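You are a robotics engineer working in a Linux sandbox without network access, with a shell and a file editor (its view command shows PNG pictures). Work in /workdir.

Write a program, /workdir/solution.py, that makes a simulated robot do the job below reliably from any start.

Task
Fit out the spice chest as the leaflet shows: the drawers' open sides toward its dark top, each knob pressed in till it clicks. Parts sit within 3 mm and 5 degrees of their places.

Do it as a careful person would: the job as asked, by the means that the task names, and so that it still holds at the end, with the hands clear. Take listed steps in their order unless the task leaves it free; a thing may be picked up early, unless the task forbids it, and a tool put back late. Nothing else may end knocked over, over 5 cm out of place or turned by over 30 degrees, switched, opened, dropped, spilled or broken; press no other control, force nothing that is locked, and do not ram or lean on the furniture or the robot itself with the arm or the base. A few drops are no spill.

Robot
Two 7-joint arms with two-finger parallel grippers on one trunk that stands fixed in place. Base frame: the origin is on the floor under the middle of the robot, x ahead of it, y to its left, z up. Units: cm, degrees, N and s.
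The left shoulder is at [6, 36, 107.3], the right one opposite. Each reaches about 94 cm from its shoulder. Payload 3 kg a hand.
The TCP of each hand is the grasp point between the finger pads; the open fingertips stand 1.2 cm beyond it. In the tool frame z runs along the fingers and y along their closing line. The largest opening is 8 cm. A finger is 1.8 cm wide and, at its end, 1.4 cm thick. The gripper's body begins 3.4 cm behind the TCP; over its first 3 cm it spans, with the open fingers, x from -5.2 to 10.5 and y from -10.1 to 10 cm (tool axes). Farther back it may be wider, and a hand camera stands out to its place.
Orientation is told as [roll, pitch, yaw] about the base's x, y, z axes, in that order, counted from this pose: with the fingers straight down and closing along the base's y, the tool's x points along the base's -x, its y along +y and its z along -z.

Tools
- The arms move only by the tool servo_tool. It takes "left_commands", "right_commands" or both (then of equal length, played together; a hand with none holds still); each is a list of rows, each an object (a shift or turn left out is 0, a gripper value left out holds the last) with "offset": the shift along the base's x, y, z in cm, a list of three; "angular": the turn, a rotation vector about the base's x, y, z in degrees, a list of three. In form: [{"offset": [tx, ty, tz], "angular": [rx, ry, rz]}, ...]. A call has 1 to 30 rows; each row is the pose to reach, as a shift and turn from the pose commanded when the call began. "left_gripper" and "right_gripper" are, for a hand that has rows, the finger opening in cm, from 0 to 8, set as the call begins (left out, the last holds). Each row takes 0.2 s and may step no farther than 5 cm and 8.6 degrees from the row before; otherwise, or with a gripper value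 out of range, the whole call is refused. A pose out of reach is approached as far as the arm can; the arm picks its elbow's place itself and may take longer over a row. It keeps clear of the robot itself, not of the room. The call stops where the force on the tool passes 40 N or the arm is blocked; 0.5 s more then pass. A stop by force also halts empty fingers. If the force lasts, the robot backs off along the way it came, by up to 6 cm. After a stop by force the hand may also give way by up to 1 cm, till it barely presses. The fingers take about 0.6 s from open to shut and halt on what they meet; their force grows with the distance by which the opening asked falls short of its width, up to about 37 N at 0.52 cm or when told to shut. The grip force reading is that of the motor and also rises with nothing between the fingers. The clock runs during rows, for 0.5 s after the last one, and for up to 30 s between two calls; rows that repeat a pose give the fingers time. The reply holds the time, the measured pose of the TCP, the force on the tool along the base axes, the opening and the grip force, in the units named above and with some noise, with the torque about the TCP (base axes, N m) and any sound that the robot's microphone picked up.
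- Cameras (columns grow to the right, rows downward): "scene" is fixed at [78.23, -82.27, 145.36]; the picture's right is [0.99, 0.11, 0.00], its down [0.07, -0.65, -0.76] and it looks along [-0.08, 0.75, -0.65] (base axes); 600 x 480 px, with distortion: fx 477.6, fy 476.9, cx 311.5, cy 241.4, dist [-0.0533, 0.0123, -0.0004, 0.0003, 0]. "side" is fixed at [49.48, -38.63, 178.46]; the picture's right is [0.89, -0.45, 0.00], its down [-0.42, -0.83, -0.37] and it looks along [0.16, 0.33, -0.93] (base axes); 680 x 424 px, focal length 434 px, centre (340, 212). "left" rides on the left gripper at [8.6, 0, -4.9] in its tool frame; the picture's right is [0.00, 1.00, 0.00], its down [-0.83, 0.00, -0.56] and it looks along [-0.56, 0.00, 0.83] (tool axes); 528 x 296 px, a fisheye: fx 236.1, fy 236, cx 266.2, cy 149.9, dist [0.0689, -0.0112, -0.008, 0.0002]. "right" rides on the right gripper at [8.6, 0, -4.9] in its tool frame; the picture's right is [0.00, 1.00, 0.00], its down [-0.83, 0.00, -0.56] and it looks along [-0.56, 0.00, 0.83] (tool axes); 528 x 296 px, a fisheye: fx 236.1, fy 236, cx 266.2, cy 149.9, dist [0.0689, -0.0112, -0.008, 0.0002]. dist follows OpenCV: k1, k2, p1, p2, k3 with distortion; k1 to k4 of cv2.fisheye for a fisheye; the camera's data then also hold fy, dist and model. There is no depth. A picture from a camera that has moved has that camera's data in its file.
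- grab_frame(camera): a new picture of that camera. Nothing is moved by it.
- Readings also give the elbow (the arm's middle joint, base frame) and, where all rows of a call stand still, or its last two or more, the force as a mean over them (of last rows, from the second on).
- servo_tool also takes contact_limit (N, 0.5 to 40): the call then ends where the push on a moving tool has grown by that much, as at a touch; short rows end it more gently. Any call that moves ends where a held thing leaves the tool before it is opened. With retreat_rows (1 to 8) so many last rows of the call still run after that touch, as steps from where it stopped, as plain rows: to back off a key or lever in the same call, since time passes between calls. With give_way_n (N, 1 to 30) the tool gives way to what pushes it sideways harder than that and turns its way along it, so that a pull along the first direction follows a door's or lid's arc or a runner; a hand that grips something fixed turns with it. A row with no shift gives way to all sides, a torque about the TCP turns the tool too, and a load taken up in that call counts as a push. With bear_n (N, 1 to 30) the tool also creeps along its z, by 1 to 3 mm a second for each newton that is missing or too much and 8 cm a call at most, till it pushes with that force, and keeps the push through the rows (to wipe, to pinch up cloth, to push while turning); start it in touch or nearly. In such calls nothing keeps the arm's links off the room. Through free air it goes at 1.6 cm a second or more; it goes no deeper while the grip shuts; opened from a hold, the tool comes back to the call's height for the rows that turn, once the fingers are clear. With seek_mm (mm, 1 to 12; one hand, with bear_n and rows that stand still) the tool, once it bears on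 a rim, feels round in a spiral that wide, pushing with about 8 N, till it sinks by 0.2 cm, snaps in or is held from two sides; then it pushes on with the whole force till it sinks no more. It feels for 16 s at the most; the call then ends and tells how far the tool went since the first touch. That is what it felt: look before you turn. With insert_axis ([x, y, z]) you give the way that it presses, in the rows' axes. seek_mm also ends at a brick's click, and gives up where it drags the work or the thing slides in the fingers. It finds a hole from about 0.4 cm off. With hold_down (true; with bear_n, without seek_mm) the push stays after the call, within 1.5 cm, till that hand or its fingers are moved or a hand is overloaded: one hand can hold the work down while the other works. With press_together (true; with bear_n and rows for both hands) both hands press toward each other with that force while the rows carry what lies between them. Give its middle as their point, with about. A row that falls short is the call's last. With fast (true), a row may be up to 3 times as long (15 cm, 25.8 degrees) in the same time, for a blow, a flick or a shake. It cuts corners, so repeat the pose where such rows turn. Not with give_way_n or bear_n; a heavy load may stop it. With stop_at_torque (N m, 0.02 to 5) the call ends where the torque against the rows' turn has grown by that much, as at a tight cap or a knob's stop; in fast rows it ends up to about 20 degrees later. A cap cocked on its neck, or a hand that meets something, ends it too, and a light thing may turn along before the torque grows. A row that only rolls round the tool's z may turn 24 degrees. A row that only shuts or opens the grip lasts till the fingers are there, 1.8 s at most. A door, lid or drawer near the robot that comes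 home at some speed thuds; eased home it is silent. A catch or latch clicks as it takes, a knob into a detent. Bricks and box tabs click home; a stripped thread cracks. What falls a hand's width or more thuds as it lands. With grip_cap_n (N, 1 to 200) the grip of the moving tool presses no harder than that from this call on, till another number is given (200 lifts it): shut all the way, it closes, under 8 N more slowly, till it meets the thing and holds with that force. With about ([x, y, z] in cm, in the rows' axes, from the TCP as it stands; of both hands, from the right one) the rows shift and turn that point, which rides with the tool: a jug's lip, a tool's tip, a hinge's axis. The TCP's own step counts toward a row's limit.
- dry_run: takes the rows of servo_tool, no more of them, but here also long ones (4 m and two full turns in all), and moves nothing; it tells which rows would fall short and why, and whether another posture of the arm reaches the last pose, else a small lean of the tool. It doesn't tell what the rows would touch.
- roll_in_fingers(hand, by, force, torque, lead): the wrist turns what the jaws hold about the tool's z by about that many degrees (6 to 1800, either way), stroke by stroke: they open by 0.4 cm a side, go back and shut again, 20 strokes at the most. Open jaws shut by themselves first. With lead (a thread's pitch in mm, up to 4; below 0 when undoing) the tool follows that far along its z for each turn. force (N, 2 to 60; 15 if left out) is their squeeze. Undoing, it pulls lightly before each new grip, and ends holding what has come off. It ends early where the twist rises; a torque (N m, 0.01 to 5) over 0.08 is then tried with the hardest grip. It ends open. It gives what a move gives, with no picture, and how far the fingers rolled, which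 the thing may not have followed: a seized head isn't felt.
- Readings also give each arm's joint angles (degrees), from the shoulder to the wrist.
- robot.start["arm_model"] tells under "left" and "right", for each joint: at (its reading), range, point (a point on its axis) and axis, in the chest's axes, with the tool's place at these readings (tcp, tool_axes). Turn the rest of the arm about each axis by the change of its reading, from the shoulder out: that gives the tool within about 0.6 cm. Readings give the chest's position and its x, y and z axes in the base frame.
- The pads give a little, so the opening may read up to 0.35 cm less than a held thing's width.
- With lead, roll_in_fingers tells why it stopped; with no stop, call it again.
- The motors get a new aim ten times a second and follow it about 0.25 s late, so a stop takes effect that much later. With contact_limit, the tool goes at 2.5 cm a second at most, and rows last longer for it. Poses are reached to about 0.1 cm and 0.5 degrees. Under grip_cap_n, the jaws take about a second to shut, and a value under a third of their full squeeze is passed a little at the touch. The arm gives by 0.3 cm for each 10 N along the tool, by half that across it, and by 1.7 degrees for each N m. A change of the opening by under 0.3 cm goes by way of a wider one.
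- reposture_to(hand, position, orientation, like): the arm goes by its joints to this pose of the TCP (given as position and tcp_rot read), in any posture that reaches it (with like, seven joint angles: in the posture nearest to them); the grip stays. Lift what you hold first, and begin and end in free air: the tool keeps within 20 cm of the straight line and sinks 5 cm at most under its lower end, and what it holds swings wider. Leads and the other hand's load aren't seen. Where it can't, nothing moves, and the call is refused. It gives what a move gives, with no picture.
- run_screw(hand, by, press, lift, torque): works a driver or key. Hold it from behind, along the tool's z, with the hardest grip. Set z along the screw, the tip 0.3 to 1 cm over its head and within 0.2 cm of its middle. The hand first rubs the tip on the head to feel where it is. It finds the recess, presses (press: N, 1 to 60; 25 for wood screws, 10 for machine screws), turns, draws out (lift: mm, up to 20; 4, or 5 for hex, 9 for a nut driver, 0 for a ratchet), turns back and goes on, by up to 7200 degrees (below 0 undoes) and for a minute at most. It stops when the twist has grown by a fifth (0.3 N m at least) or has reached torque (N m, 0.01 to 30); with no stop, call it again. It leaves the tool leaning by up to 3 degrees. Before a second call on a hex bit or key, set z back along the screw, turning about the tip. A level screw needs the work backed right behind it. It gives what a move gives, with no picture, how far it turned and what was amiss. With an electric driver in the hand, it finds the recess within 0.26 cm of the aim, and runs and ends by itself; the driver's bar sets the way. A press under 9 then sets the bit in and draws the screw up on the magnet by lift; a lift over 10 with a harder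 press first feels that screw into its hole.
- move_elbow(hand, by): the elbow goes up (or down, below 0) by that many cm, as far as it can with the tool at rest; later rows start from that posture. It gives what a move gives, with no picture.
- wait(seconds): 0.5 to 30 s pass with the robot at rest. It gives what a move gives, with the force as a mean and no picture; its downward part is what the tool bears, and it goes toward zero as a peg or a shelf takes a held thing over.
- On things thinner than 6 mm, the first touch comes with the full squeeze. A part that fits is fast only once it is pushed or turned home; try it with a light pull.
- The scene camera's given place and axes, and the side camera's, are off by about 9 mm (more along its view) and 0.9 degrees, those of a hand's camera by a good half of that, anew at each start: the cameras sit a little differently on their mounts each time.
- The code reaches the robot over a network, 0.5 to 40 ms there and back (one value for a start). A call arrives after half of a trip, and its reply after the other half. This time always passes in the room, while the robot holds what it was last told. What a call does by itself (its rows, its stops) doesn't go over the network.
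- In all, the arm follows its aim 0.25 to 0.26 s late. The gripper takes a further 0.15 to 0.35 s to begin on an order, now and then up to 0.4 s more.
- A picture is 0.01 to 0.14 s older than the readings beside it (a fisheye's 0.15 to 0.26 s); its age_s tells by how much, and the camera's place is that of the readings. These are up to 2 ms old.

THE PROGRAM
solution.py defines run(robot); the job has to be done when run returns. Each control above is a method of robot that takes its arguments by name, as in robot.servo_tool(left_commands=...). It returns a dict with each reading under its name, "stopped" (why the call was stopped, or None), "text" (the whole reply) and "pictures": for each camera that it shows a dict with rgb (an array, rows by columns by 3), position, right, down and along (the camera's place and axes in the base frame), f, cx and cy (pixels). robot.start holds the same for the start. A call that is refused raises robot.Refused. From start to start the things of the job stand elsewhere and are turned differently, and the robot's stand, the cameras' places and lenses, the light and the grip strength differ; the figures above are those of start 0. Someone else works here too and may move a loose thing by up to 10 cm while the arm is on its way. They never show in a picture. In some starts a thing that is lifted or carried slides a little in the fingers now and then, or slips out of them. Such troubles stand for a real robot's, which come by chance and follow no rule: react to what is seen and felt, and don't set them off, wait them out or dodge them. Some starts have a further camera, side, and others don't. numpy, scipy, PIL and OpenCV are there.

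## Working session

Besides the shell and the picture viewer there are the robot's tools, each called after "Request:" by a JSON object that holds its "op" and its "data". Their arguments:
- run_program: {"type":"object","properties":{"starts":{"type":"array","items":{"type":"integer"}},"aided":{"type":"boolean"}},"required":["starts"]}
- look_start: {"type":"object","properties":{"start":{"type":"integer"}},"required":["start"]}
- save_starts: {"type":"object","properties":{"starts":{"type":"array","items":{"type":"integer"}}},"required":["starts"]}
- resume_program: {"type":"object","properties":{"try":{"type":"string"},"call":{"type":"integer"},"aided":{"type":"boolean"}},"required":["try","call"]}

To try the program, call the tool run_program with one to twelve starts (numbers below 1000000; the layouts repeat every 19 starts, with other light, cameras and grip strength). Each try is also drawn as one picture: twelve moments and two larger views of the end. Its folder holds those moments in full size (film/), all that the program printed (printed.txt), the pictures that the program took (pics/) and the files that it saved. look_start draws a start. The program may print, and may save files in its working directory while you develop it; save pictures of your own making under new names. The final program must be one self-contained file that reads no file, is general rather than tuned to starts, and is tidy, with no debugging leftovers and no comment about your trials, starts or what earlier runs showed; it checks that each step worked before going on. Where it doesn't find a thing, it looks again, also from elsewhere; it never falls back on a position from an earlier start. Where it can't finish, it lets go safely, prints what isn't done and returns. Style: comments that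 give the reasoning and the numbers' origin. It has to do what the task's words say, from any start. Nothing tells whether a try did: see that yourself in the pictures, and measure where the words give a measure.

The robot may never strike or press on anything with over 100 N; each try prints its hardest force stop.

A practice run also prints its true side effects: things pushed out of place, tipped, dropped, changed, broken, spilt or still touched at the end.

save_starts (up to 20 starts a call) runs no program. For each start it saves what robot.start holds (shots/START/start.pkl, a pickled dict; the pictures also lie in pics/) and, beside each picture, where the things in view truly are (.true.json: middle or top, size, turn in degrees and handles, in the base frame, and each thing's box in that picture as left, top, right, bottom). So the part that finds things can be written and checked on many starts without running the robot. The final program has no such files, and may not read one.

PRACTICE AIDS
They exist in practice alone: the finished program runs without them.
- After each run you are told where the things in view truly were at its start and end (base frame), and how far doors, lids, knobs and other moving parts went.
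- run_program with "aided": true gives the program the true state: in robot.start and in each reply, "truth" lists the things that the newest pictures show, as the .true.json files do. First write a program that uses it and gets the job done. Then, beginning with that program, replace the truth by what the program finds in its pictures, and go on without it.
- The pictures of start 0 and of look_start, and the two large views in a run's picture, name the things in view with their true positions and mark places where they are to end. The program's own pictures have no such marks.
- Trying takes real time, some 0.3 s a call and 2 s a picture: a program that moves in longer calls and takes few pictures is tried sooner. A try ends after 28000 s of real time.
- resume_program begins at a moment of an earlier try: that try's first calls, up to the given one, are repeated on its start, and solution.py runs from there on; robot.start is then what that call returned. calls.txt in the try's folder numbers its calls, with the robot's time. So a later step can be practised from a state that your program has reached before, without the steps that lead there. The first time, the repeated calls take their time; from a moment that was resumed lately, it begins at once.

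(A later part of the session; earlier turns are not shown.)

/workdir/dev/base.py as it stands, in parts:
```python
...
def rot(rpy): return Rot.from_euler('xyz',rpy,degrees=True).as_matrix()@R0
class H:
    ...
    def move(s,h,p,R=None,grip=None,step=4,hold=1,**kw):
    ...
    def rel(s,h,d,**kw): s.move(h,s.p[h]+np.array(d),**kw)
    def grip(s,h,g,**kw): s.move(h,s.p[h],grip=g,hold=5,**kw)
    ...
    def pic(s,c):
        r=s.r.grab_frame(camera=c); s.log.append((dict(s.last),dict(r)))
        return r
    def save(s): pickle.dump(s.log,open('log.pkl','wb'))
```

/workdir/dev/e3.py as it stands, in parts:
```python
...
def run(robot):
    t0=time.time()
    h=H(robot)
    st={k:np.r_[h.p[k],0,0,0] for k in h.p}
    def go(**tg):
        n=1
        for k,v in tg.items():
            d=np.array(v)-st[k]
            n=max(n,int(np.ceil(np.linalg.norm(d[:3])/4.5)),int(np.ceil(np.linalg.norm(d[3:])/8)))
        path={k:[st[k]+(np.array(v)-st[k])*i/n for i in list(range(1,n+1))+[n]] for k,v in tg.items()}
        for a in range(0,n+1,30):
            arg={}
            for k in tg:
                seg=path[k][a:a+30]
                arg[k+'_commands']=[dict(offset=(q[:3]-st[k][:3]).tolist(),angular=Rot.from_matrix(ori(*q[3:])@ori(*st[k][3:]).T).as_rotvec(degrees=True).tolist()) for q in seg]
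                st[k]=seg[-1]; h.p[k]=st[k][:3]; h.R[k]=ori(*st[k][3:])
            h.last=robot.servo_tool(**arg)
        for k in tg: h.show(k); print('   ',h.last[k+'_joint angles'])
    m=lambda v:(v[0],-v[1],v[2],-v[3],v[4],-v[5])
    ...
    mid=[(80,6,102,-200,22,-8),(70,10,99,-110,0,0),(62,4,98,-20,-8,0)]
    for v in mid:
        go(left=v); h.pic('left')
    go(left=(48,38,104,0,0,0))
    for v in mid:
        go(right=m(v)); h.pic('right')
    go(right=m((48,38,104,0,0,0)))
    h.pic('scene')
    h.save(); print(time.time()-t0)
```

View /workdir/tmp/a.png

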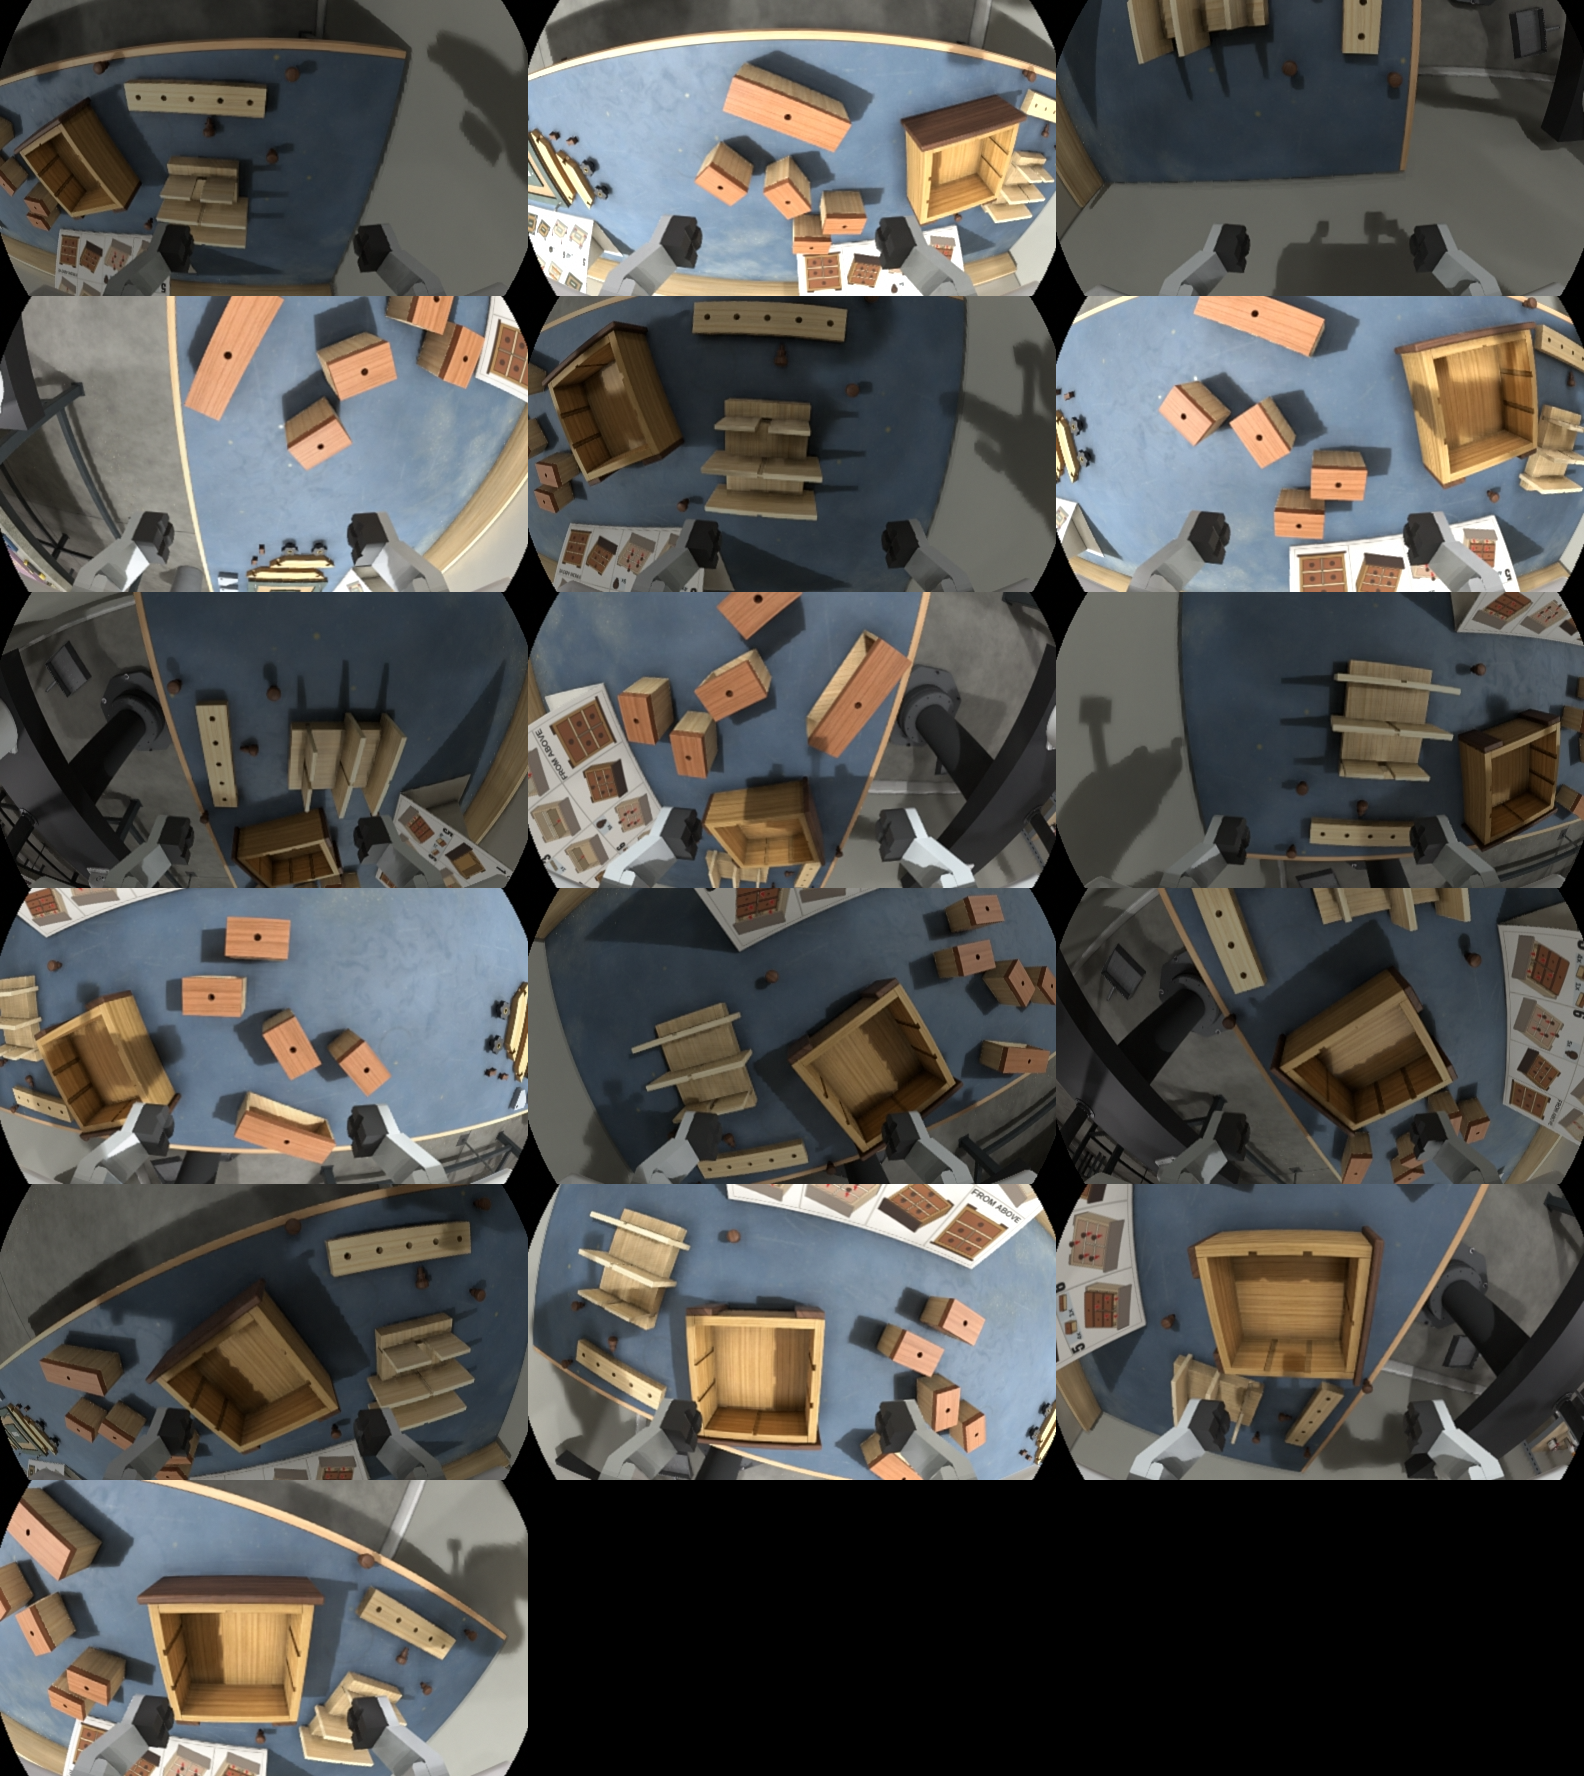

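```bash
cd /workdir; python3 - <<'E'
s=open('dev/e3.py').read()
s=s.replace("    t0=time.time()\n","    t0=time.time(); out=sys.stdout; sys.stdout=open('log.txt','w',buffering=1)\n")
s=s.replace("; print('   ',h.last[k+'_joint angles'])","")
s=s.replace("    h.save(); print(time.time()-t0)\n","""    things={}
    for _,r in h.log:
        for t in r['truth']: things[(t['name'],tuple(t['centre']))]=t
    def near(name,c):
        return [(t['centre'],t['yaw'],t['tilt']) for t in h.last['truth'] if t['name']==name and np.linalg.norm(np.array(t['centre'][:2])-c[:2])<14]
    for t in things.values():
        c=np.array(t['centre']); n=t['name']
        k='left' if c[1]>0 else 'right'
        if np.hypot(c[0]-6,abs(c[1])-36)>77 or t['tilt']: continue
        if 'drawer' in n and 'knob' not in n: z,op,y=81.2,6.5,t['yaw']
        elif n in('divider','two-groove shelf'): z,op,y=81.2,3,t['yaw']
        elif n=='drawer knob': z,op,y=76.6,4,0
        else: continue
        y=(y+90)%180-90
        print('###',n,c,t['yaw'])
        h.move(k,[c[0],c[1],94],rot([0,0,y]),grip=op,step=4.5)
        h.last=dict(h.last,truth=h.pic(k)['truth']); nn=near(n,c); print('   before',nn)
        if not any(np.linalg.norm(np.array(a[0])-c)<0.3 for a in nn): print('MOVED'); continue
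        h.move(k,[c[0],c[1],z],step=3)
        h.grip(k,0); h.pic(k)
        h.rel(k,[0,0,12],step=2); print('   lifted',near(n,c))
        h.rel(k,[-4,0,0],step=1); h.rel(k,[4,0,0],step=1); h.last=dict(h.last,truth=h.pic(k)['truth']);print('   carried',near(n,c))
        h.rel(k,[0,0,-12],step=2,contact_limit=4)
        h.grip(k,op); h.move(k,[c[0],c[1],94]); print('   after',near(n,c))
    h.save(); print(time.time()-t0); sys.stdout=out
""")
open('dev/e4.py','w').write(s)
E
cat dev/base.py dev/e4.py > solution.py
```

```text
(no output)
```

Request:
{"op": "run_program", "data": {"starts": [2,5,6,9,10,11,12,13,14,15,16,17], "aided": true}}

```text
start 2: the program ran to its end; ended at 246 s after 151 calls; force stops 1, the hardest at 40 N; side effects: none; picture: runs/005_start2/film.png
truly, at the start (base frame, cm): spice chest case middle [75.0, -0.5, 78.1], turned 90.0 degrees; one-groove shelf middle [89.1, 23.9, 78.2], turned -94.0 degrees; two-groove shelf middle [83.1, 24.3, 78.2], turned -94.0 degrees; divider middle [77.3, 28.0, 78.2], turned -94.0 degrees; divider middle [76.9, 21.4, 78.2], turned -94.0 degrees; wide drawer middle [58.0, -14.5, 77.5], turned 86.0 degrees; small drawer middle [72.0, -42.2, 77.5], turned 115.0 degrees; small drawer middle [71.9, -26.4, 77.5], turned -42.0 degrees; small drawer middle [81.2, -16.3, 77.5], turned 133.0 degrees; small drawer middle [83.4, -26.7, 77.5], turned 164.0 degrees; drawer knob middle [76.2, 13.0, 75.5], turned -113.0 degrees; drawer knob middle [55.3, 30.3, 75.5], turned 52.0 degrees; drawer knob middle [82.4, 36.1, 75.5], turned -82.0 degrees; drawer knob middle [74.4, 35.2, 75.5], turned 144.0 degrees; drawer knob middle [68.5, 42.3, 75.5], turned 58.0 degrees; knob rack middle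 [63.0, 25.5, 74.9], turned -90.0 degrees
truly, at the end (base frame, cm): spice chest case middle [75.1, -0.6, 78.1], turned 90.0 degrees; one-groove shelf middle [89.1, 23.9, 78.2], turned -94.0 degrees; two-groove shelf middle [83.1, 23.4, 78.2], turned -94.0 degrees; divider middle [77.4, 28.0, 78.2], turned -94.0 degrees; divider middle [76.9, 21.2, 78.2], turned -94.0 degrees; wide drawer middle [58.0, -14.4, 77.5], turned 86.0 degrees; small drawer middle [72.2, -42.2, 77.5], turned 115.0 degrees; small drawer middle [71.9, -26.5, 77.5], turned -42.0 degrees; small drawer middle [81.2, -16.3, 77.5], turned 133.0 degrees; small drawer middle [83.4, -26.7, 77.5], turned 164.0 degrees; drawer knob middle [69.6, 9.4, 74.8], turned -93.0 degrees; drawer knob middle [55.3, 30.2, 75.5], turned 52.0 degrees; drawer knob middle [82.4, 36.1, 75.5], turned -82.0 degrees; drawer knob middle [74.5, 35.4, 75.5], turned 145.0 degrees; drawer knob middle [68.4, 42.4, 75.5], turned 58.0 degrees; knob rack middle [63.0, 25.5, 74.9], turned -90.0 degrees

start 5: the program ran to its end; ended at 263 s after 163 calls; force stops 2, the hardest at 40 N; side effects: none; picture: runs/005_start5/film.png
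truly, at the start (base frame, cm): spice chest case middle [75.0, -0.5, 78.1], turned 90.0 degrees; one-groove shelf middle [86.3, 23.6, 78.2], turned -87.0 degrees; two-groove shelf middle [80.4, 23.3, 78.2], turned -87.0 degrees; divider middle [74.2, 26.3, 78.2], turned -87.0 degrees; divider middle [74.5, 19.7, 78.2], turned -87.0 degrees; wide drawer middle [73.1, -38.2, 77.5], turned 118.0 degrees; small drawer middle [64.8, -22.3, 77.5], turned 31.0 degrees; small drawer middle [75.6, -18.0, 77.5], turned 12.0 degrees; small drawer middle [89.0, -24.5, 77.5], turned 102.0 degrees; small drawer middle [85.1, -37.5, 77.5], turned -176.0 degrees; drawer knob middle [81.0, 34.9, 75.5], turned -41.0 degrees; drawer knob middle [60.6, 3.0, 75.5], turned -175.0 degrees; drawer knob middle [73.6, 32.9, 75.5], turned 151.0 degrees; drawer knob middle [66.9, 39.8, 75.5], turned 158.0 degrees; drawer knob middle [58.4, 22.3, 75.5], turned -44.0 degrees; knob rack middle [63.0, 25.5, 74.9], turned -90.0 degrees
truly, at the end (base frame, cm): spice chest case middle [75.1, -0.5, 78.1], turned 90.0 degrees; one-groove shelf middle [86.3, 23.5, 78.2], turned -87.0 degrees; two-groove shelf middle [80.4, 22.3, 78.2], turned -87.0 degrees; divider middle [74.2, 25.2, 78.2], turned -87.0 degrees; divider middle [74.5, 19.6, 78.2], turned -87.0 degrees; wide drawer middle [73.0, -38.2, 77.5], turned 118.0 degrees; small drawer middle [63.7, -20.4, 77.5], turned 34.0 degrees; small drawer middle [75.6, -17.9, 77.5], turned 12.0 degrees; small drawer middle [89.0, -24.5, 77.5], turned 102.0 degrees; small drawer middle [85.1, -37.5, 77.5], turned -176.0 degrees; drawer knob middle [75.3, 30.6, 74.8], turned -50.0 degrees; drawer knob middle [60.6, 3.0, 75.5], turned -175.0 degrees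; drawer knob middle [73.6, 32.9, 75.5], turned 151.0 degrees; drawer knob middle [66.8, 39.9, 75.5], turned 158.0 degrees; drawer knob middle [58.3, 22.3, 75.5], turned -44.0 degrees; knob rack middle [63.0, 25.5, 74.9], turned -90.0 degrees

start 6: the program ran to its end; ended at 263 s after 163 calls; force stops 0; side effects: none; picture: runs/005_start6/film.png
truly, at the start (base frame, cm): spice chest case middle [77.0, 1.9, 78.1], turned 93.0 degrees; one-groove shelf middle [83.4, 28.4, 78.2], turned -91.0 degrees; two-groove shelf middle [77.4, 28.5, 78.2], turned -91.0 degrees; divider middle [71.5, 31.9, 78.2], turned -91.0 degrees; divider middle [71.3, 25.3, 78.2], turned -91.0 degrees; wide drawer middle [62.0, -21.5, 77.5], turned -124.0 degrees; small drawer middle [81.3, -13.3, 77.5], turned -156.0 degrees; small drawer middle [82.1, -43.7, 77.5], turned 143.0 degrees; small drawer middle [75.9, -27.7, 77.5], turned -146.0 degrees; small drawer middle [88.6, -24.7, 77.5], turned -127.0 degrees; drawer knob middle [58.8, 1.8, 75.5], turned -118.0 degrees; drawer knob middle [60.1, 9.0, 75.5], turned -133.0 degrees; drawer knob middle [57.8, 23.2, 75.5], turned -29.0 degrees; drawer knob middle [60.5, 43.9, 75.5], turned 121.0 degrees; drawer knob middle [55.1, 11.9, 75.5], turned -24.0 degrees; knob rack middle [63.0, 25.5, 74.9], turned -90.0 degrees
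truly, at the end (base frame, cm): spice chest case middle [77.0, 1.9, 78.1], turned 93.0 degrees; one-groove shelf middle [83.4, 28.4, 78.2], turned -91.0 degrees; two-groove shelf middle [77.3, 28.5, 78.2], turned -91.0 degrees; divider middle [71.4, 32.0, 78.2], turned -91.0 degrees; divider middle [71.3, 25.3, 78.2], turned -91.0 degrees; wide drawer middle [62.0, -21.4, 77.5], turned -124.0 degrees; small drawer middle [81.3, -13.3, 77.5], turned -156.0 degrees; small drawer middle [82.2, -43.5, 77.5], turned 143.0 degrees; small drawer middle [76.0, -27.8, 77.5], turned -146.0 degrees; small drawer middle [88.6, -24.7, 77.5], turned -127.0 degrees; drawer knob middle [58.8, 2.0, 75.5], turned -119.0 degrees; drawer knob middle [60.0, 9.0, 75.5], turned -133.0 degrees; drawer knob middle [57.5, 23.2, 75.5], turned -29.0 degrees; drawer knob middle [60.4, 44.0, 75.5], turned 121.0 degrees; drawer knob middle [55.1, 11.9, 75.5], turned -66.0 degrees; knob rack middle [63.0, 25.5, 74.9], turned -90.0 degrees

start 9: the program ran to its end; ended at 262 s after 163 calls; force stops 1, the hardest at 40 N; side effects: none; picture: runs/005_start9/film.png
truly, at the start (base frame, cm): spice chest case middle [74.3, 4.1, 78.1], turned 93.0 degrees; one-groove shelf middle [82.8, 37.2, 78.2], turned -106.0 degrees; two-groove shelf middle [77.1, 38.9, 78.2], turned -106.0 degrees; divider middle [72.2, 43.7, 78.2], turned -106.0 degrees; divider middle [70.4, 37.4, 78.2], turned -106.0 degrees; wide drawer middle [85.4, -17.7, 77.5], turned 99.0 degrees; small drawer middle [56.7, 7.0, 77.5], turned 112.0 degrees; small drawer middle [70.1, -13.0, 77.5], turned -5.0 degrees; small drawer middle [69.0, -24.6, 77.5], turned 70.0 degrees; small drawer middle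 [83.3, -35.9, 77.5], turned -142.0 degrees; drawer knob middle [63.6, 48.8, 75.5], turned 178.0 degrees; drawer knob middle [59.0, 14.3, 75.5], turned 113.0 degrees; drawer knob middle [75.1, 26.9, 75.5], turned -54.0 degrees; drawer knob middle [54.4, 20.6, 75.5], turned -167.0 degrees; drawer knob middle [65.4, 52.6, 75.5], turned -170.0 degrees; knob rack middle [63.0, 35.5, 74.9], turned -90.0 degrees
truly, at the end (base frame, cm): spice chest case middle [74.4, 4.0, 78.1], turned 93.0 degrees; one-groove shelf middle [82.9, 37.2, 78.2], turned -106.0 degrees; two-groove shelf middle [77.1, 39.1, 78.2], turned -106.0 degrees; divider middle [72.2, 43.5, 78.2], turned -106.0 degrees; divider middle [70.3, 37.3, 78.2], turned -106.0 degrees; wide drawer middle [85.4, -17.7, 77.5], turned 99.0 degrees; small drawer middle [56.6, 6.9, 77.5], turned 112.0 degrees; small drawer middle [69.9, -12.4, 77.5], turned -5.0 degrees; small drawer middle [68.8, -24.5, 77.5], turned 70.0 degrees; small drawer middle [83.3, -35.9, 77.5], turned -142.0 degrees; drawer knob middle [63.5, 48.7, 75.5], turned 178.0 degrees; drawer knob middle [58.6, 14.5, 75.5], turned 113.0 degrees; drawer knob middle [67.5, 26.8, 74.8], turned -80.0 degrees; drawer knob middle [54.1, 20.5, 75.5], turned -168.0 degrees; drawer knob middle [65.4, 52.5, 75.5], turned -169.0 degrees; knob rack middle [63.0, 36.3, 74.9], turned -90.0 degrees

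start 10: the program ran to its end; ended at 264 s after 163 calls; force stops 1, the hardest at 40 N; side effects: none; picture: runs/005_start10/film.png
truly, at the start (base frame, cm): spice chest case middle [73.6, 2.3, 78.1], turned 7.0 degrees; one-groove shelf middle [86.1, 36.5, 78.2], turned -80.0 degrees; two-groove shelf middle [80.2, 35.5, 78.2], turned -80.0 degrees; divider middle [73.7, 37.7, 78.2], turned -80.0 degrees; divider middle [74.8, 31.2, 78.2], turned -80.0 degrees; wide drawer middle [57.6, -14.7, 77.5], turned -90.0 degrees; small drawer middle [79.9, -30.0, 77.5], turned -154.0 degrees; small drawer middle [68.7, -16.2, 77.5], turned 107.0 degrees; small drawer middle [66.4, -31.2, 77.5], turned 144.0 degrees; small drawer middle [93.5, -21.1, 77.5], turned 136.0 degrees; drawer knob middle [57.6, 40.7, 75.5], turned -111.0 degrees; drawer knob middle [90.2, 16.3, 75.5], turned 0.0 degrees; drawer knob middle [67.9, 20.2, 75.5], turned 151.0 degrees; drawer knob middle [78.5, 48.5, 75.5], turned 128.0 degrees; drawer knob middle [72.9, 47.6, 75.5], turned 12.0 degrees; knob rack middle [63.0, 35.5, 74.9], turned -90.0 degrees
truly, at the end (base frame, cm): spice chest case middle [73.8, 2.2, 78.1], turned 6.0 degrees; one-groove shelf middle [86.1, 36.5, 78.2], turned -80.0 degrees; two-groove shelf middle [80.2, 35.4, 78.2], turned -80.0 degrees; divider middle [73.7, 37.7, 78.2], turned -80.0 degrees; divider middle [74.9, 31.2, 78.2], turned -80.0 degrees; wide drawer middle [57.5, -14.7, 77.5], turned -90.0 degrees; small drawer middle [79.9, -30.0, 77.5], turned -154.0 degrees; small drawer middle [68.6, -16.2, 77.5], turned 107.0 degrees; small drawer middle [66.3, -31.2, 77.5], turned 144.0 degrees; small drawer middle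 [93.5, -21.1, 77.5], turned 136.0 degrees; drawer knob middle [57.7, 40.7, 75.5], turned -110.0 degrees; drawer knob middle [90.2, 16.3, 75.5], turned 0.0 degrees; drawer knob middle [74.7, 25.3, 74.8], turned 174.0 degrees; drawer knob middle [78.5, 48.5, 75.5], turned 128.0 degrees; drawer knob middle [72.5, 47.6, 75.5], turned 12.0 degrees; shelf rest middle [80.2, 35.4, 75.2], turned -80.0 degrees

start 11: the program ran to its end; ended at 240 s after 151 calls; force stops 2, the hardest at 46 N; side effects: none; picture: runs/005_start11/film.png
truly, at the start (base frame, cm): spice chest case middle [64.9, 1.3, 78.1], turned 77.0 degrees; one-groove shelf middle [89.5, 25.6, 78.2], turned -100.0 degrees; two-groove shelf middle [83.6, 26.7, 78.2], turned -100.0 degrees; divider middle [78.2, 31.0, 78.2], turned -100.0 degrees; divider middle [77.1, 24.5, 78.2], turned -100.0 degrees; wide drawer middle [71.0, -28.7, 77.5], turned 6.0 degrees; small drawer middle [83.0, -43.8, 77.5], turned 144.0 degrees; small drawer middle [67.6, -39.8, 77.5], turned 41.0 degrees; small drawer middle [71.4, -18.5, 77.5], turned -102.0 degrees; small drawer middle [86.6, -30.5, 77.5], turned -36.0 degrees; drawer knob middle [75.2, 40.8, 75.5], turned -133.0 degrees; drawer knob middle [56.8, 18.6, 75.5], turned -86.0 degrees; drawer knob middle [66.4, 40.8, 75.5], turned 18.0 degrees; drawer knob middle [71.2, 28.9, 75.5], turned 171.0 degrees; drawer knob middle [67.4, 17.4, 75.5], turned 166.0 degrees; knob rack middle [63.0, 25.5, 74.9], turned -90.0 degrees
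truly, at the end (base frame, cm): spice chest case middle [65.1, 1.1, 78.1], turned 76.0 degrees; one-groove shelf middle [89.5, 25.7, 78.2], turned -100.0 degrees; two-groove shelf middle [83.6, 26.7, 78.2], turned -100.0 degrees; divider middle [78.3, 31.1, 78.2], turned -100.0 degrees; divider middle [77.1, 24.5, 78.2], turned -100.0 degrees; wide drawer middle [71.1, -28.8, 77.5], turned 6.0 degrees; small drawer middle [83.0, -43.8, 77.5], turned 144.0 degrees; small drawer middle [67.8, -40.0, 77.5], turned 40.0 degrees; small drawer middle [71.5, -18.6, 77.5], turned -102.0 degrees; small drawer middle [86.6, -30.5, 77.5], turned -36.0 degrees; drawer knob middle [74.7, 40.7, 75.5], turned -134.0 degrees; drawer knob middle [56.8, 18.6, 75.5], turned -86.0 degrees; drawer knob middle [66.6, 40.8, 75.5], turned 17.0 degrees; drawer knob middle [71.2, 28.7, 75.5], turned 170.0 degrees; drawer knob middle [67.4, 11.2, 74.8], turned 175.0 degrees; knob rack middle [63.0, 25.5, 74.9], turned -90.0 degrees

start 12: the program ran to its end; ended at 250 s after 151 calls; force stops 5, the hardest at 43 N; side effects: none; picture: runs/005_start12/film.png
truly, at the start (base frame, cm): spice chest case middle [74.5, 4.5, 78.1], turned 80.0 degrees; one-groove shelf middle [86.2, 29.7, 78.2], turned -121.0 degrees; two-groove shelf middle [81.1, 32.8, 78.2], turned -121.0 degrees; divider middle [77.7, 38.7, 78.2], turned -121.0 degrees; divider middle [74.3, 33.1, 78.2], turned -121.0 degrees; wide drawer middle [70.4, -36.8, 77.5], turned -90.0 degrees; small drawer middle [77.3, -18.8, 77.5], turned 85.0 degrees; small drawer middle [62.5, -14.5, 77.5], turned 37.0 degrees; small drawer middle [86.6, -12.9, 77.5], turned -112.0 degrees; small drawer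 middle [94.1, -29.6, 77.5], turned 168.0 degrees; drawer knob middle [88.9, 12.9, 75.5], turned 145.0 degrees; drawer knob middle [59.8, 0.6, 75.5], turned -44.0 degrees; drawer knob middle [70.2, 49.3, 75.5], turned 63.0 degrees; drawer knob middle [55.2, 29.9, 75.5], turned 81.0 degrees; drawer knob middle [78.5, 19.2, 75.5], turned 44.0 degrees; knob rack middle [63.0, 30.5, 74.9], turned -90.0 degrees
truly, at the end (base frame, cm): spice chest case middle [74.6, 4.4, 78.1], turned 80.0 degrees; one-groove shelf middle [86.3, 29.7, 78.2], turned -121.0 degrees; two-groove shelf middle [81.2, 32.8, 78.2], turned -121.0 degrees; divider middle [77.8, 38.8, 78.2], turned -121.0 degrees; divider middle [74.4, 33.2, 78.2], turned -121.0 degrees; wide drawer middle [70.5, -36.9, 77.5], turned -90.0 degrees; small drawer middle [78.6, -11.7, 77.5], turned 85.0 degrees; small drawer middle [62.4, -14.3, 77.5], turned 37.0 degrees; small drawer middle [86.6, -12.9, 77.5], turned -112.0 degrees; small drawer middle [94.1, -29.6, 77.5], turned 168.0 degrees; drawer knob middle [88.9, 12.9, 75.5], turned 145.0 degrees; drawer knob middle [59.6, 1.2, 75.5], turned -42.0 degrees; drawer knob middle [70.0, 49.0, 75.5], turned 63.0 degrees; drawer knob middle [55.8, 29.6, 75.5], turned 80.0 degrees; drawer knob middle [78.5, 19.2, 75.5], turned 44.0 degrees; shelf rest middle [81.2, 32.8, 75.2], turned -121.0 degrees

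start 13: the program ran to its end; ended at 267 s after 163 calls; force stops 2, the hardest at 40 N; side effects: none; picture: runs/005_start13/film.png
truly, at the start (base frame, cm): spice chest case middle [76.3, -5.8, 78.1], turned 90.0 degrees; one-groove shelf middle [84.3, 24.9, 78.2], turned -87.0 degrees; two-groove shelf middle [78.4, 24.6, 78.2], turned -87.0 degrees; divider middle [72.2, 27.5, 78.2], turned -87.0 degrees; divider middle [72.6, 20.9, 78.2], turned -87.0 degrees; wide drawer middle [62.3, -20.8, 77.5], turned -90.0 degrees; small drawer middle [69.5, 9.2, 77.5], turned 171.0 degrees; small drawer middle [79.2, -41.5, 77.5], turned -91.0 degrees; small drawer middle [76.9, -23.0, 77.5], turned 176.0 degrees; small drawer middle [92.2, -34.4, 77.5], turned -160.0 degrees; drawer knob middle [56.6, 28.5, 75.5], turned -17.0 degrees; drawer knob middle [56.6, 2.2, 75.5], turned 76.0 degrees; drawer knob middle [84.3, 37.1, 75.5], turned -171.0 degrees; drawer knob middle [76.8, 8.8, 75.5], turned -78.0 degrees; drawer knob middle [60.4, 12.1, 75.5], turned 73.0 degrees; knob rack middle [63.0, 25.5, 74.9], turned -90.0 degrees
truly, at the end (base frame, cm): spice chest case middle [76.4, -5.8, 78.1], turned 90.0 degrees; one-groove shelf middle [84.4, 24.9, 78.2], turned -87.0 degrees; two-groove shelf middle [78.3, 24.9, 78.2], turned -87.0 degrees; divider middle [72.2, 27.7, 78.2], turned -86.0 degrees; divider middle [72.5, 21.0, 78.2], turned -87.0 degrees; wide drawer middle [62.3, -20.8, 77.5], turned -90.0 degrees; small drawer middle [69.5, 9.1, 77.5], turned 171.0 degrees; small drawer middle [79.4, -41.4, 77.5], turned -91.0 degrees; small drawer middle [76.9, -23.2, 77.5], turned 176.0 degrees; small drawer middle [92.2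, -34.4, 77.5], turned -160.0 degrees; drawer knob middle [58.7, 31.6, 75.5], turned -64.0 degrees; drawer knob middle [56.6, 2.6, 75.5], turned 76.0 degrees; drawer knob middle [84.3, 37.1, 75.5], turned -171.0 degrees; drawer knob middle [77.0, 4.5, 75.5], turned 133.0 degrees; drawer knob middle [60.2, 12.1, 75.5], turned 74.0 degrees; knob rack middle [63.2, 24.4, 74.9], turned -90.0 degrees

start 14: the program ran to its end; ended at 244 s after 151 calls; force stops 2, the hardest at 40 N; side effects: none; picture: runs/005_start14/film.png
truly, at the start (base frame, cm): spice chest case middle [69.3, -3.1, 78.1], turned 88.0 degrees; one-groove shelf middle [87.4, 25.7, 78.2], turned -86.0 degrees; two-groove shelf middle [81.5, 25.3, 78.2], turned -86.0 degrees; divider middle [75.3, 28.2, 78.2], turned -86.0 degrees; divider middle [75.7, 21.6, 78.2], turned -86.0 degrees; wide drawer middle [70.7, -20.4, 77.5], turned 164.0 degrees; small drawer middle [67.4, -30.5, 77.5], turned 73.0 degrees; small drawer middle [86.1, -7.7, 77.5], turned -21.0 degrees; small drawer middle [77.2, -41.5, 77.5], turned 66.0 degrees; small drawer middle [95.8, -29.6, 77.5], turned 115.0 degrees; drawer knob middle [76.4, 43.4, 75.5], turned -154.0 degrees; drawer knob middle [61.1, 9.9, 75.5], turned -80.0 degrees; drawer knob middle [56.1, 17.2, 75.5], turned 102.0 degrees; drawer knob middle [74.0, 15.2, 75.5], turned 32.0 degrees; drawer knob middle [83.3, 38.9, 75.5], turned 22.0 degrees; knob rack middle [63.0, 25.5, 74.9], turned -90.0 degrees
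truly, at the end (base frame, cm): spice chest case middle [68.6, -2.2, 78.1], turned 83.0 degrees; one-groove shelf middle [87.4, 25.7, 78.2], turned -86.0 degrees; two-groove shelf middle [81.5, 25.1, 78.2], turned -86.0 degrees; divider middle [75.2, 28.3, 78.2], turned -86.0 degrees; divider middle [75.7, 21.6, 78.2], turned -86.0 degrees; wide drawer middle [70.7, -20.1, 77.5], turned 165.0 degrees; small drawer middle [66.9, -30.3, 77.5], turned 72.0 degrees; small drawer middle [86.1, -7.7, 77.5], turned -21.0 degrees; small drawer middle [77.3, -41.4, 77.5], turned 66.0 degrees; small drawer middle [95.8, -29.6, 77.5], turned 115.0 degrees; drawer knob middle [76.1, 43.5, 75.5], turned -154.0 degrees; drawer knob middle [61.1, 9.9, 75.5], turned -80.0 degrees; drawer knob middle [56.2, 17.1, 75.5], turned 102.0 degrees; drawer knob middle [74.8, 14.6, 74.8], turned 22.0 degrees; drawer knob middle [83.3, 38.9, 75.5], turned 22.0 degrees; shelf rest middle [81.4, 25.3, 75.2], turned -86.0 degrees

start 15: the program ran to its end; ended at 262 s after 163 calls; force stops 6, the hardest at 62 N; side effects: none; picture: runs/005_start15/film.png
truly, at the start (base frame, cm): spice chest case middle [78.8, 2.9, 78.1], turned 178.0 degrees; one-groove shelf middle [87.0, 26.9, 78.2], turned -105.0 degrees; two-groove shelf middle [81.2, 28.5, 78.2], turned -105.0 degrees; divider middle [76.3, 33.3, 78.2], turned -105.0 degrees; divider middle [74.5, 26.9, 78.2], turned -105.0 degrees; wide drawer middle [61.3, -30.9, 77.5], turned -73.0 degrees; small drawer middle [74.7, -25.7, 77.5], turned 99.0 degrees; small drawer middle [65.6, -14.1, 77.5], turned 78.0 degrees; small drawer middle [83.9, -18.8, 77.5], turned 70.0 degrees; small drawer middle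 [74.6, -46.9, 77.5], turned -6.0 degrees; drawer knob middle [60.8, 11.8, 75.5], turned -107.0 degrees; drawer knob middle [57.3, -8.6, 75.5], turned -29.0 degrees; drawer knob middle [89.2, 16.0, 75.5], turned 96.0 degrees; drawer knob middle [65.1, -5.4, 75.5], turned 105.0 degrees; drawer knob middle [63.6, 0.8, 75.5], turned -173.0 degrees; knob rack middle [63.0, 25.5, 74.9], turned -90.0 degrees
truly, at the end (base frame, cm): spice chest case middle [78.8, 2.9, 78.1], turned 178.0 degrees; one-groove shelf middle [86.9, 26.9, 78.2], turned -105.0 degrees; two-groove shelf middle [81.2, 28.4, 78.2], turned -105.0 degrees; divider middle [76.2, 33.1, 78.2], turned -105.0 degrees; divider middle [74.5, 26.8, 78.2], turned -105.0 degrees; wide drawer middle [61.4, -30.9, 77.5], turned -73.0 degrees; small drawer middle [74.9, -18.6, 77.5], turned 98.0 degrees; small drawer middle [65.6, -14.2, 77.5], turned 77.0 degrees; small drawer middle [83.9, -18.8, 77.5], turned 70.0 degrees; small drawer middle [74.6, -46.9, 77.5], turned -6.0 degrees; drawer knob middle [60.9, 11.8, 75.5], turned -106.0 degrees; drawer knob middle [57.1, -8.6, 75.5], turned -29.0 degrees; drawer knob middle [89.2, 16.0, 75.5], turned 96.0 degrees; drawer knob middle [65.1, -5.4, 75.5], turned 105.0 degrees; drawer knob middle [63.6, 0.8, 75.5], turned -173.0 degrees; knob rack middle [63.1, 25.7, 74.9], turned -90.0 degrees

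start 16: the program ran to its end; ended at 251 s after 151 calls; force stops 0; side effects: none; picture: runs/005_start16/film.png
truly, at the start (base frame, cm): spice chest case middle [80.2, -9.4, 78.1], turned -3.0 degrees; one-groove shelf middle [85.0, 20.5, 78.2], turned -90.0 degrees; two-groove shelf middle [79.0, 20.5, 78.2], turned -90.0 degrees; divider middle [73.0, 23.8, 78.2], turned -90.0 degrees; divider middle [73.0, 17.2, 78.2], turned -90.0 degrees; wide drawer middle [63.2, -36.7, 77.5], turned -100.0 degrees; small drawer middle [64.7, -15.4, 77.5], turned -85.0 degrees; small drawer middle [89.1, -41.7, 77.5], turned -48.0 degrees; small drawer middle [75.0, -38.0, 77.5], turned -104.0 degrees; small drawer middle [75.9, -25.2, 77.5], turned -20.0 degrees; drawer knob middle [66.2, 4.9, 75.5], turned -172.0 degrees; drawer knob middle [70.8, 5.4, 75.5], turned -107.0 degrees; drawer knob middle [59.1, 34.1, 75.5], turned -59.0 degrees; drawer knob middle [93.3, 29.6, 75.5], turned -72.0 degrees; drawer knob middle [80.7, 9.0, 75.5], turned -19.0 degrees; knob rack middle [63.0, 20.5, 74.9], turned -90.0 degrees
truly, at the end (base frame, cm): spice chest case middle [80.5, -9.6, 78.1], turned -3.0 degrees; one-groove shelf middle [85.0, 20.5, 78.2], turned -90.0 degrees; two-groove shelf middle [79.1, 20.6, 78.2], turned -90.0 degrees; divider middle [73.0, 23.8, 78.2], turned -90.0 degrees; divider middle [73.0, 17.3, 78.2], turned -90.0 degrees; wide drawer middle [63.4, -36.4, 77.5], turned -100.0 degrees; small drawer middle [64.8, -15.3, 77.5], turned -85.0 degrees; small drawer middle [89.1, -41.7, 77.5], turned -48.0 degrees; small drawer middle [75.1, -38.1, 77.5], turned -104.0 degrees; small drawer middle [75.9, -25.2,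 77.5], turned -20.0 degrees; drawer knob middle [66.4, 4.8, 75.5], turned -171.0 degrees; drawer knob middle [70.8, 5.4, 75.5], turned -107.0 degrees; drawer knob middle [59.1, 34.1, 75.5], turned -58.0 degrees; drawer knob middle [93.3, 29.6, 75.5], turned -72.0 degrees; drawer knob middle [80.7, 9.0, 75.5], turned -19.0 degrees; knob rack middle [63.0, 20.5, 74.9], turned -90.0 degrees

start 17: the program ran to its end; ended at 270 s after 163 calls; force stops 3, the hardest at 40 N; side effects: none; picture: runs/005_start17/film.png
truly, at the start (base frame, cm): spice chest case middle [75.6, 1.9, 78.1], turned 92.0 degrees; one-groove shelf middle [88.8, 27.8, 78.2], turned -95.0 degrees; two-groove shelf middle [82.9, 28.4, 78.2], turned -95.0 degrees; divider middle [77.2, 32.2, 78.2], turned -95.0 degrees; divider middle [76.6, 25.7, 78.2], turned -95.0 degrees; wide drawer middle [62.9, -24.4, 77.5], turned -96.0 degrees; small drawer middle [76.3, -14.1, 77.5], turned 132.0 degrees; small drawer middle [65.7, -38.0, 77.5], turned -167.0 degrees; small drawer middle [73.8, -32.0, 77.5], turned -86.0 degrees; small drawer middle [89.4, -28.9, 77.5], turned -112.0 degrees; drawer knob middle [67.1, 39.7, 75.5], turned -62.0 degrees; drawer knob middle [56.7, 36.5, 75.5], turned -178.0 degrees; drawer knob middle [61.6, 7.3, 75.5], turned -127.0 degrees; drawer knob middle [58.6, 42.2, 75.5], turned -100.0 degrees; drawer knob middle [59.6, -9.3, 75.5], turned 1.0 degrees; knob rack middle [63.0, 25.5, 74.9], turned -90.0 degrees
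truly, at the end (base frame, cm): spice chest case middle [75.7, 1.8, 78.1], turned 92.0 degrees; one-groove shelf middle [88.8, 27.9, 78.2], turned -95.0 degrees; two-groove shelf middle [82.9, 28.4, 78.2], turned -95.0 degrees; divider middle [77.2, 32.2, 78.2], turned -95.0 degrees; divider middle [76.6, 25.7, 78.2], turned -95.0 degrees; wide drawer middle [59.8, -20.5, 77.5], turned -97.0 degrees; small drawer middle [76.3, -14.1, 77.5], turned 132.0 degrees; small drawer middle [65.7, -38.0, 77.5], turned -167.0 degrees; small drawer middle [73.8, -32.0, 77.5], turned -86.0 degrees; small drawer middle [89.4, -28.9, 77.5], turned -112.0 degrees; drawer knob middle [67.1, 39.7, 75.5], turned -62.0 degrees; drawer knob middle [56.5, 36.5, 75.5], turned -178.0 degrees; drawer knob middle [61.6, 7.2, 75.5], turned -126.0 degrees; drawer knob middle [58.6, 42.2, 75.5], turned -101.0 degrees; drawer knob middle [59.6, -9.3, 75.5], turned 1.0 degrees; knob rack middle [63.0, 25.5, 74.9], turned -90.0 degrees
```

```bash
cd /workdir; grep -h -o "\] [A-Za-z'\"].*\]$" runs/005*/log.txt | grep -v "^\] F" | sort | uniq -c | head; grep -h -o "o [0-9.]* [0-9.]* .*" runs/005*/log.txt | cut -d' ' -f4- | sed 's/[0-9.]\+/N/g' | sort | uniq -c | sort -rn | cut -c1-260; grep -c MOVED runs/005*/log.txt | tr '\n' ' '; grep -B3 MOVED runs/005*/log.txt | grep -E "###|before" | cut -c1-250
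```

```text
      1 ] err [ 0.    0.   -0.03] [ 0.1   0.01 -0.  ] F [0.9, 0.5, 0.4] T [0.02, -0.01, 0.03] o 7.99 0.1 None []
      1 ] err [ 0.    0.   -0.09] [0. 0. 0.] F [0.4, 0.4, -0.1] T [-0.02, -0.05, 0.0] o 0.52 34.3 None []
      1 ] err [ 0.    0.   -0.19] [0. 0. 0.] F [-0.4, -0.1, -0.2] T [-0.06, -0.03, 0.0] o 6.55 0.0 None []
      1 ] err [ 0.    0.02 -0.05] [0. 0. 0.] F [-0.1, 0.7, -0.4] T [0.01, -0.01, -0.01] o 6.55 0.0 None []
      1 ] err [ 0.    0.02 -0.07] [0. 0. 0.] F [-0.1, 0.9, -0.1] T [0.01, 0.01, -0.02] o 4.0 0.0 None ['stops so far: 1, the hardest at 40 N']
      1 ] err [ 0.    0.03 -0.01] [-0.1   0.01 -0.1 ] F [-0.5, 0.3, -2.3] T [0.02, 0.02, 0.04] o 4.46 42.6 None []
      1 ] err [ 0.    0.03 -0.04] [ 0.2 -0.   0.2] F [0.2, 0.2, 0.5] T [0.02, 0.01, -0.02] o 0.56 20.9 None []
      1 ] err [ 0.    0.03 -0.08] [ 0.   0.  -0.1] F [0.3, 0.3, -1.0] T [0.0, 0.03, 0.0] o 0.54 36.3 None []
      1 ] err [ 0.    0.04 -0.02] [-0.16 -0.15  0.1 ] F [-0.6, 0.5, -0.3] T [-0.01, 0.01, 0.02] o 4.44 36.3 None []
      1 ] err [ 0.    0.04 -0.12] [0. 0. 0.] F [0.3, -0.1, 0.4] T [-0.03, -0.02, -0.04] o 7.97 0.1 None []
    981 None []
    307 None ['stops so far: N, the hardest at N N']
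     26 stopped in row N (left hand): the force on the tool changed by as much as was asked; the commanded pose now lies on the row's line, as far along as the tool got ["stopped in row N (left hand): the force on the tool changed by as much as was asked; the 
     16 stopped in row N (left hand): the force on the tool changed by as much as was asked; the commanded pose now lies on the row's line, as far along as the tool got ['stops so far: N, the hardest at N N', "stopped in row N (left hand): the force on the too
     15 stopped in row N (left hand): the force on the tool passed its limit at N N (the readings are from after the stop); the commanded pose is now the measured one ['stops so far: N, the hardest at N N', 'stopped in row N (left hand): the force on the tool 
     12 stopped in row N (right hand): the force on the tool changed by as much as was asked; the commanded pose now lies on the row's line, as far along as the tool got ["stopped in row N (right hand): the force on the tool changed by as much as was asked; th
      5 stopped in row N (right hand): the force on the tool passed its limit at N N (the readings are from after the stop); the commanded pose is now the measured one ['stops so far: N, the hardest at N N', 'stopped in row N (right hand): the force on the too
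      3 stopped in row N (right hand): the force on the tool passed its limit at N N (the readings are from after the stop) (hand on the other arm); the commanded pose is now the measured one ['stops so far: N, the hardest at N N', 'stopped in row N (right han
      2 stopped in row N (right hand): the force on the tool changed by as much as was asked; the commanded pose now lies on the row's line, as far along as the tool got ['stops so far: N, the hardest at N N', "stopped in row N (right hand): the force on the t
      2 stopped in row N (left hand): the force on the tool passed its limit at N N (the readings are from after the stop) (hand on the other arm); the commanded pose is now the measured one ['stops so far: N, the hardest at N N', 'stopped in row N (left hand)
      1 stopped in row N (right hand): the held thing left the tool; the commanded pose is now the measured one ['stopped in row N (right hand): the held thing left the tool; the commanded pose is now the measured one']
      1 stopped in row N (right hand): the held thing left the tool; the commanded pose is now the measured one ['heard: thud', 'stopped in row N (right hand): the held thing left the tool; the commanded pose is now the measured one']
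runs/005_start10/log.txt:0 runs/005_start11/log.txt:0 runs/005_start12/log.txt:0 runs/005_start13/log.txt:0 runs/005_start14/log.txt:0 runs/005_start15/log.txt:0 runs/005_start16/log.txt:0 runs/005_start17/log.txt:0 runs/005_start2/log.txt:0 runs/005_start5/log.txt:0 runs/005_start6/log.txt:0 runs/005_start9/log.txt:0 
```

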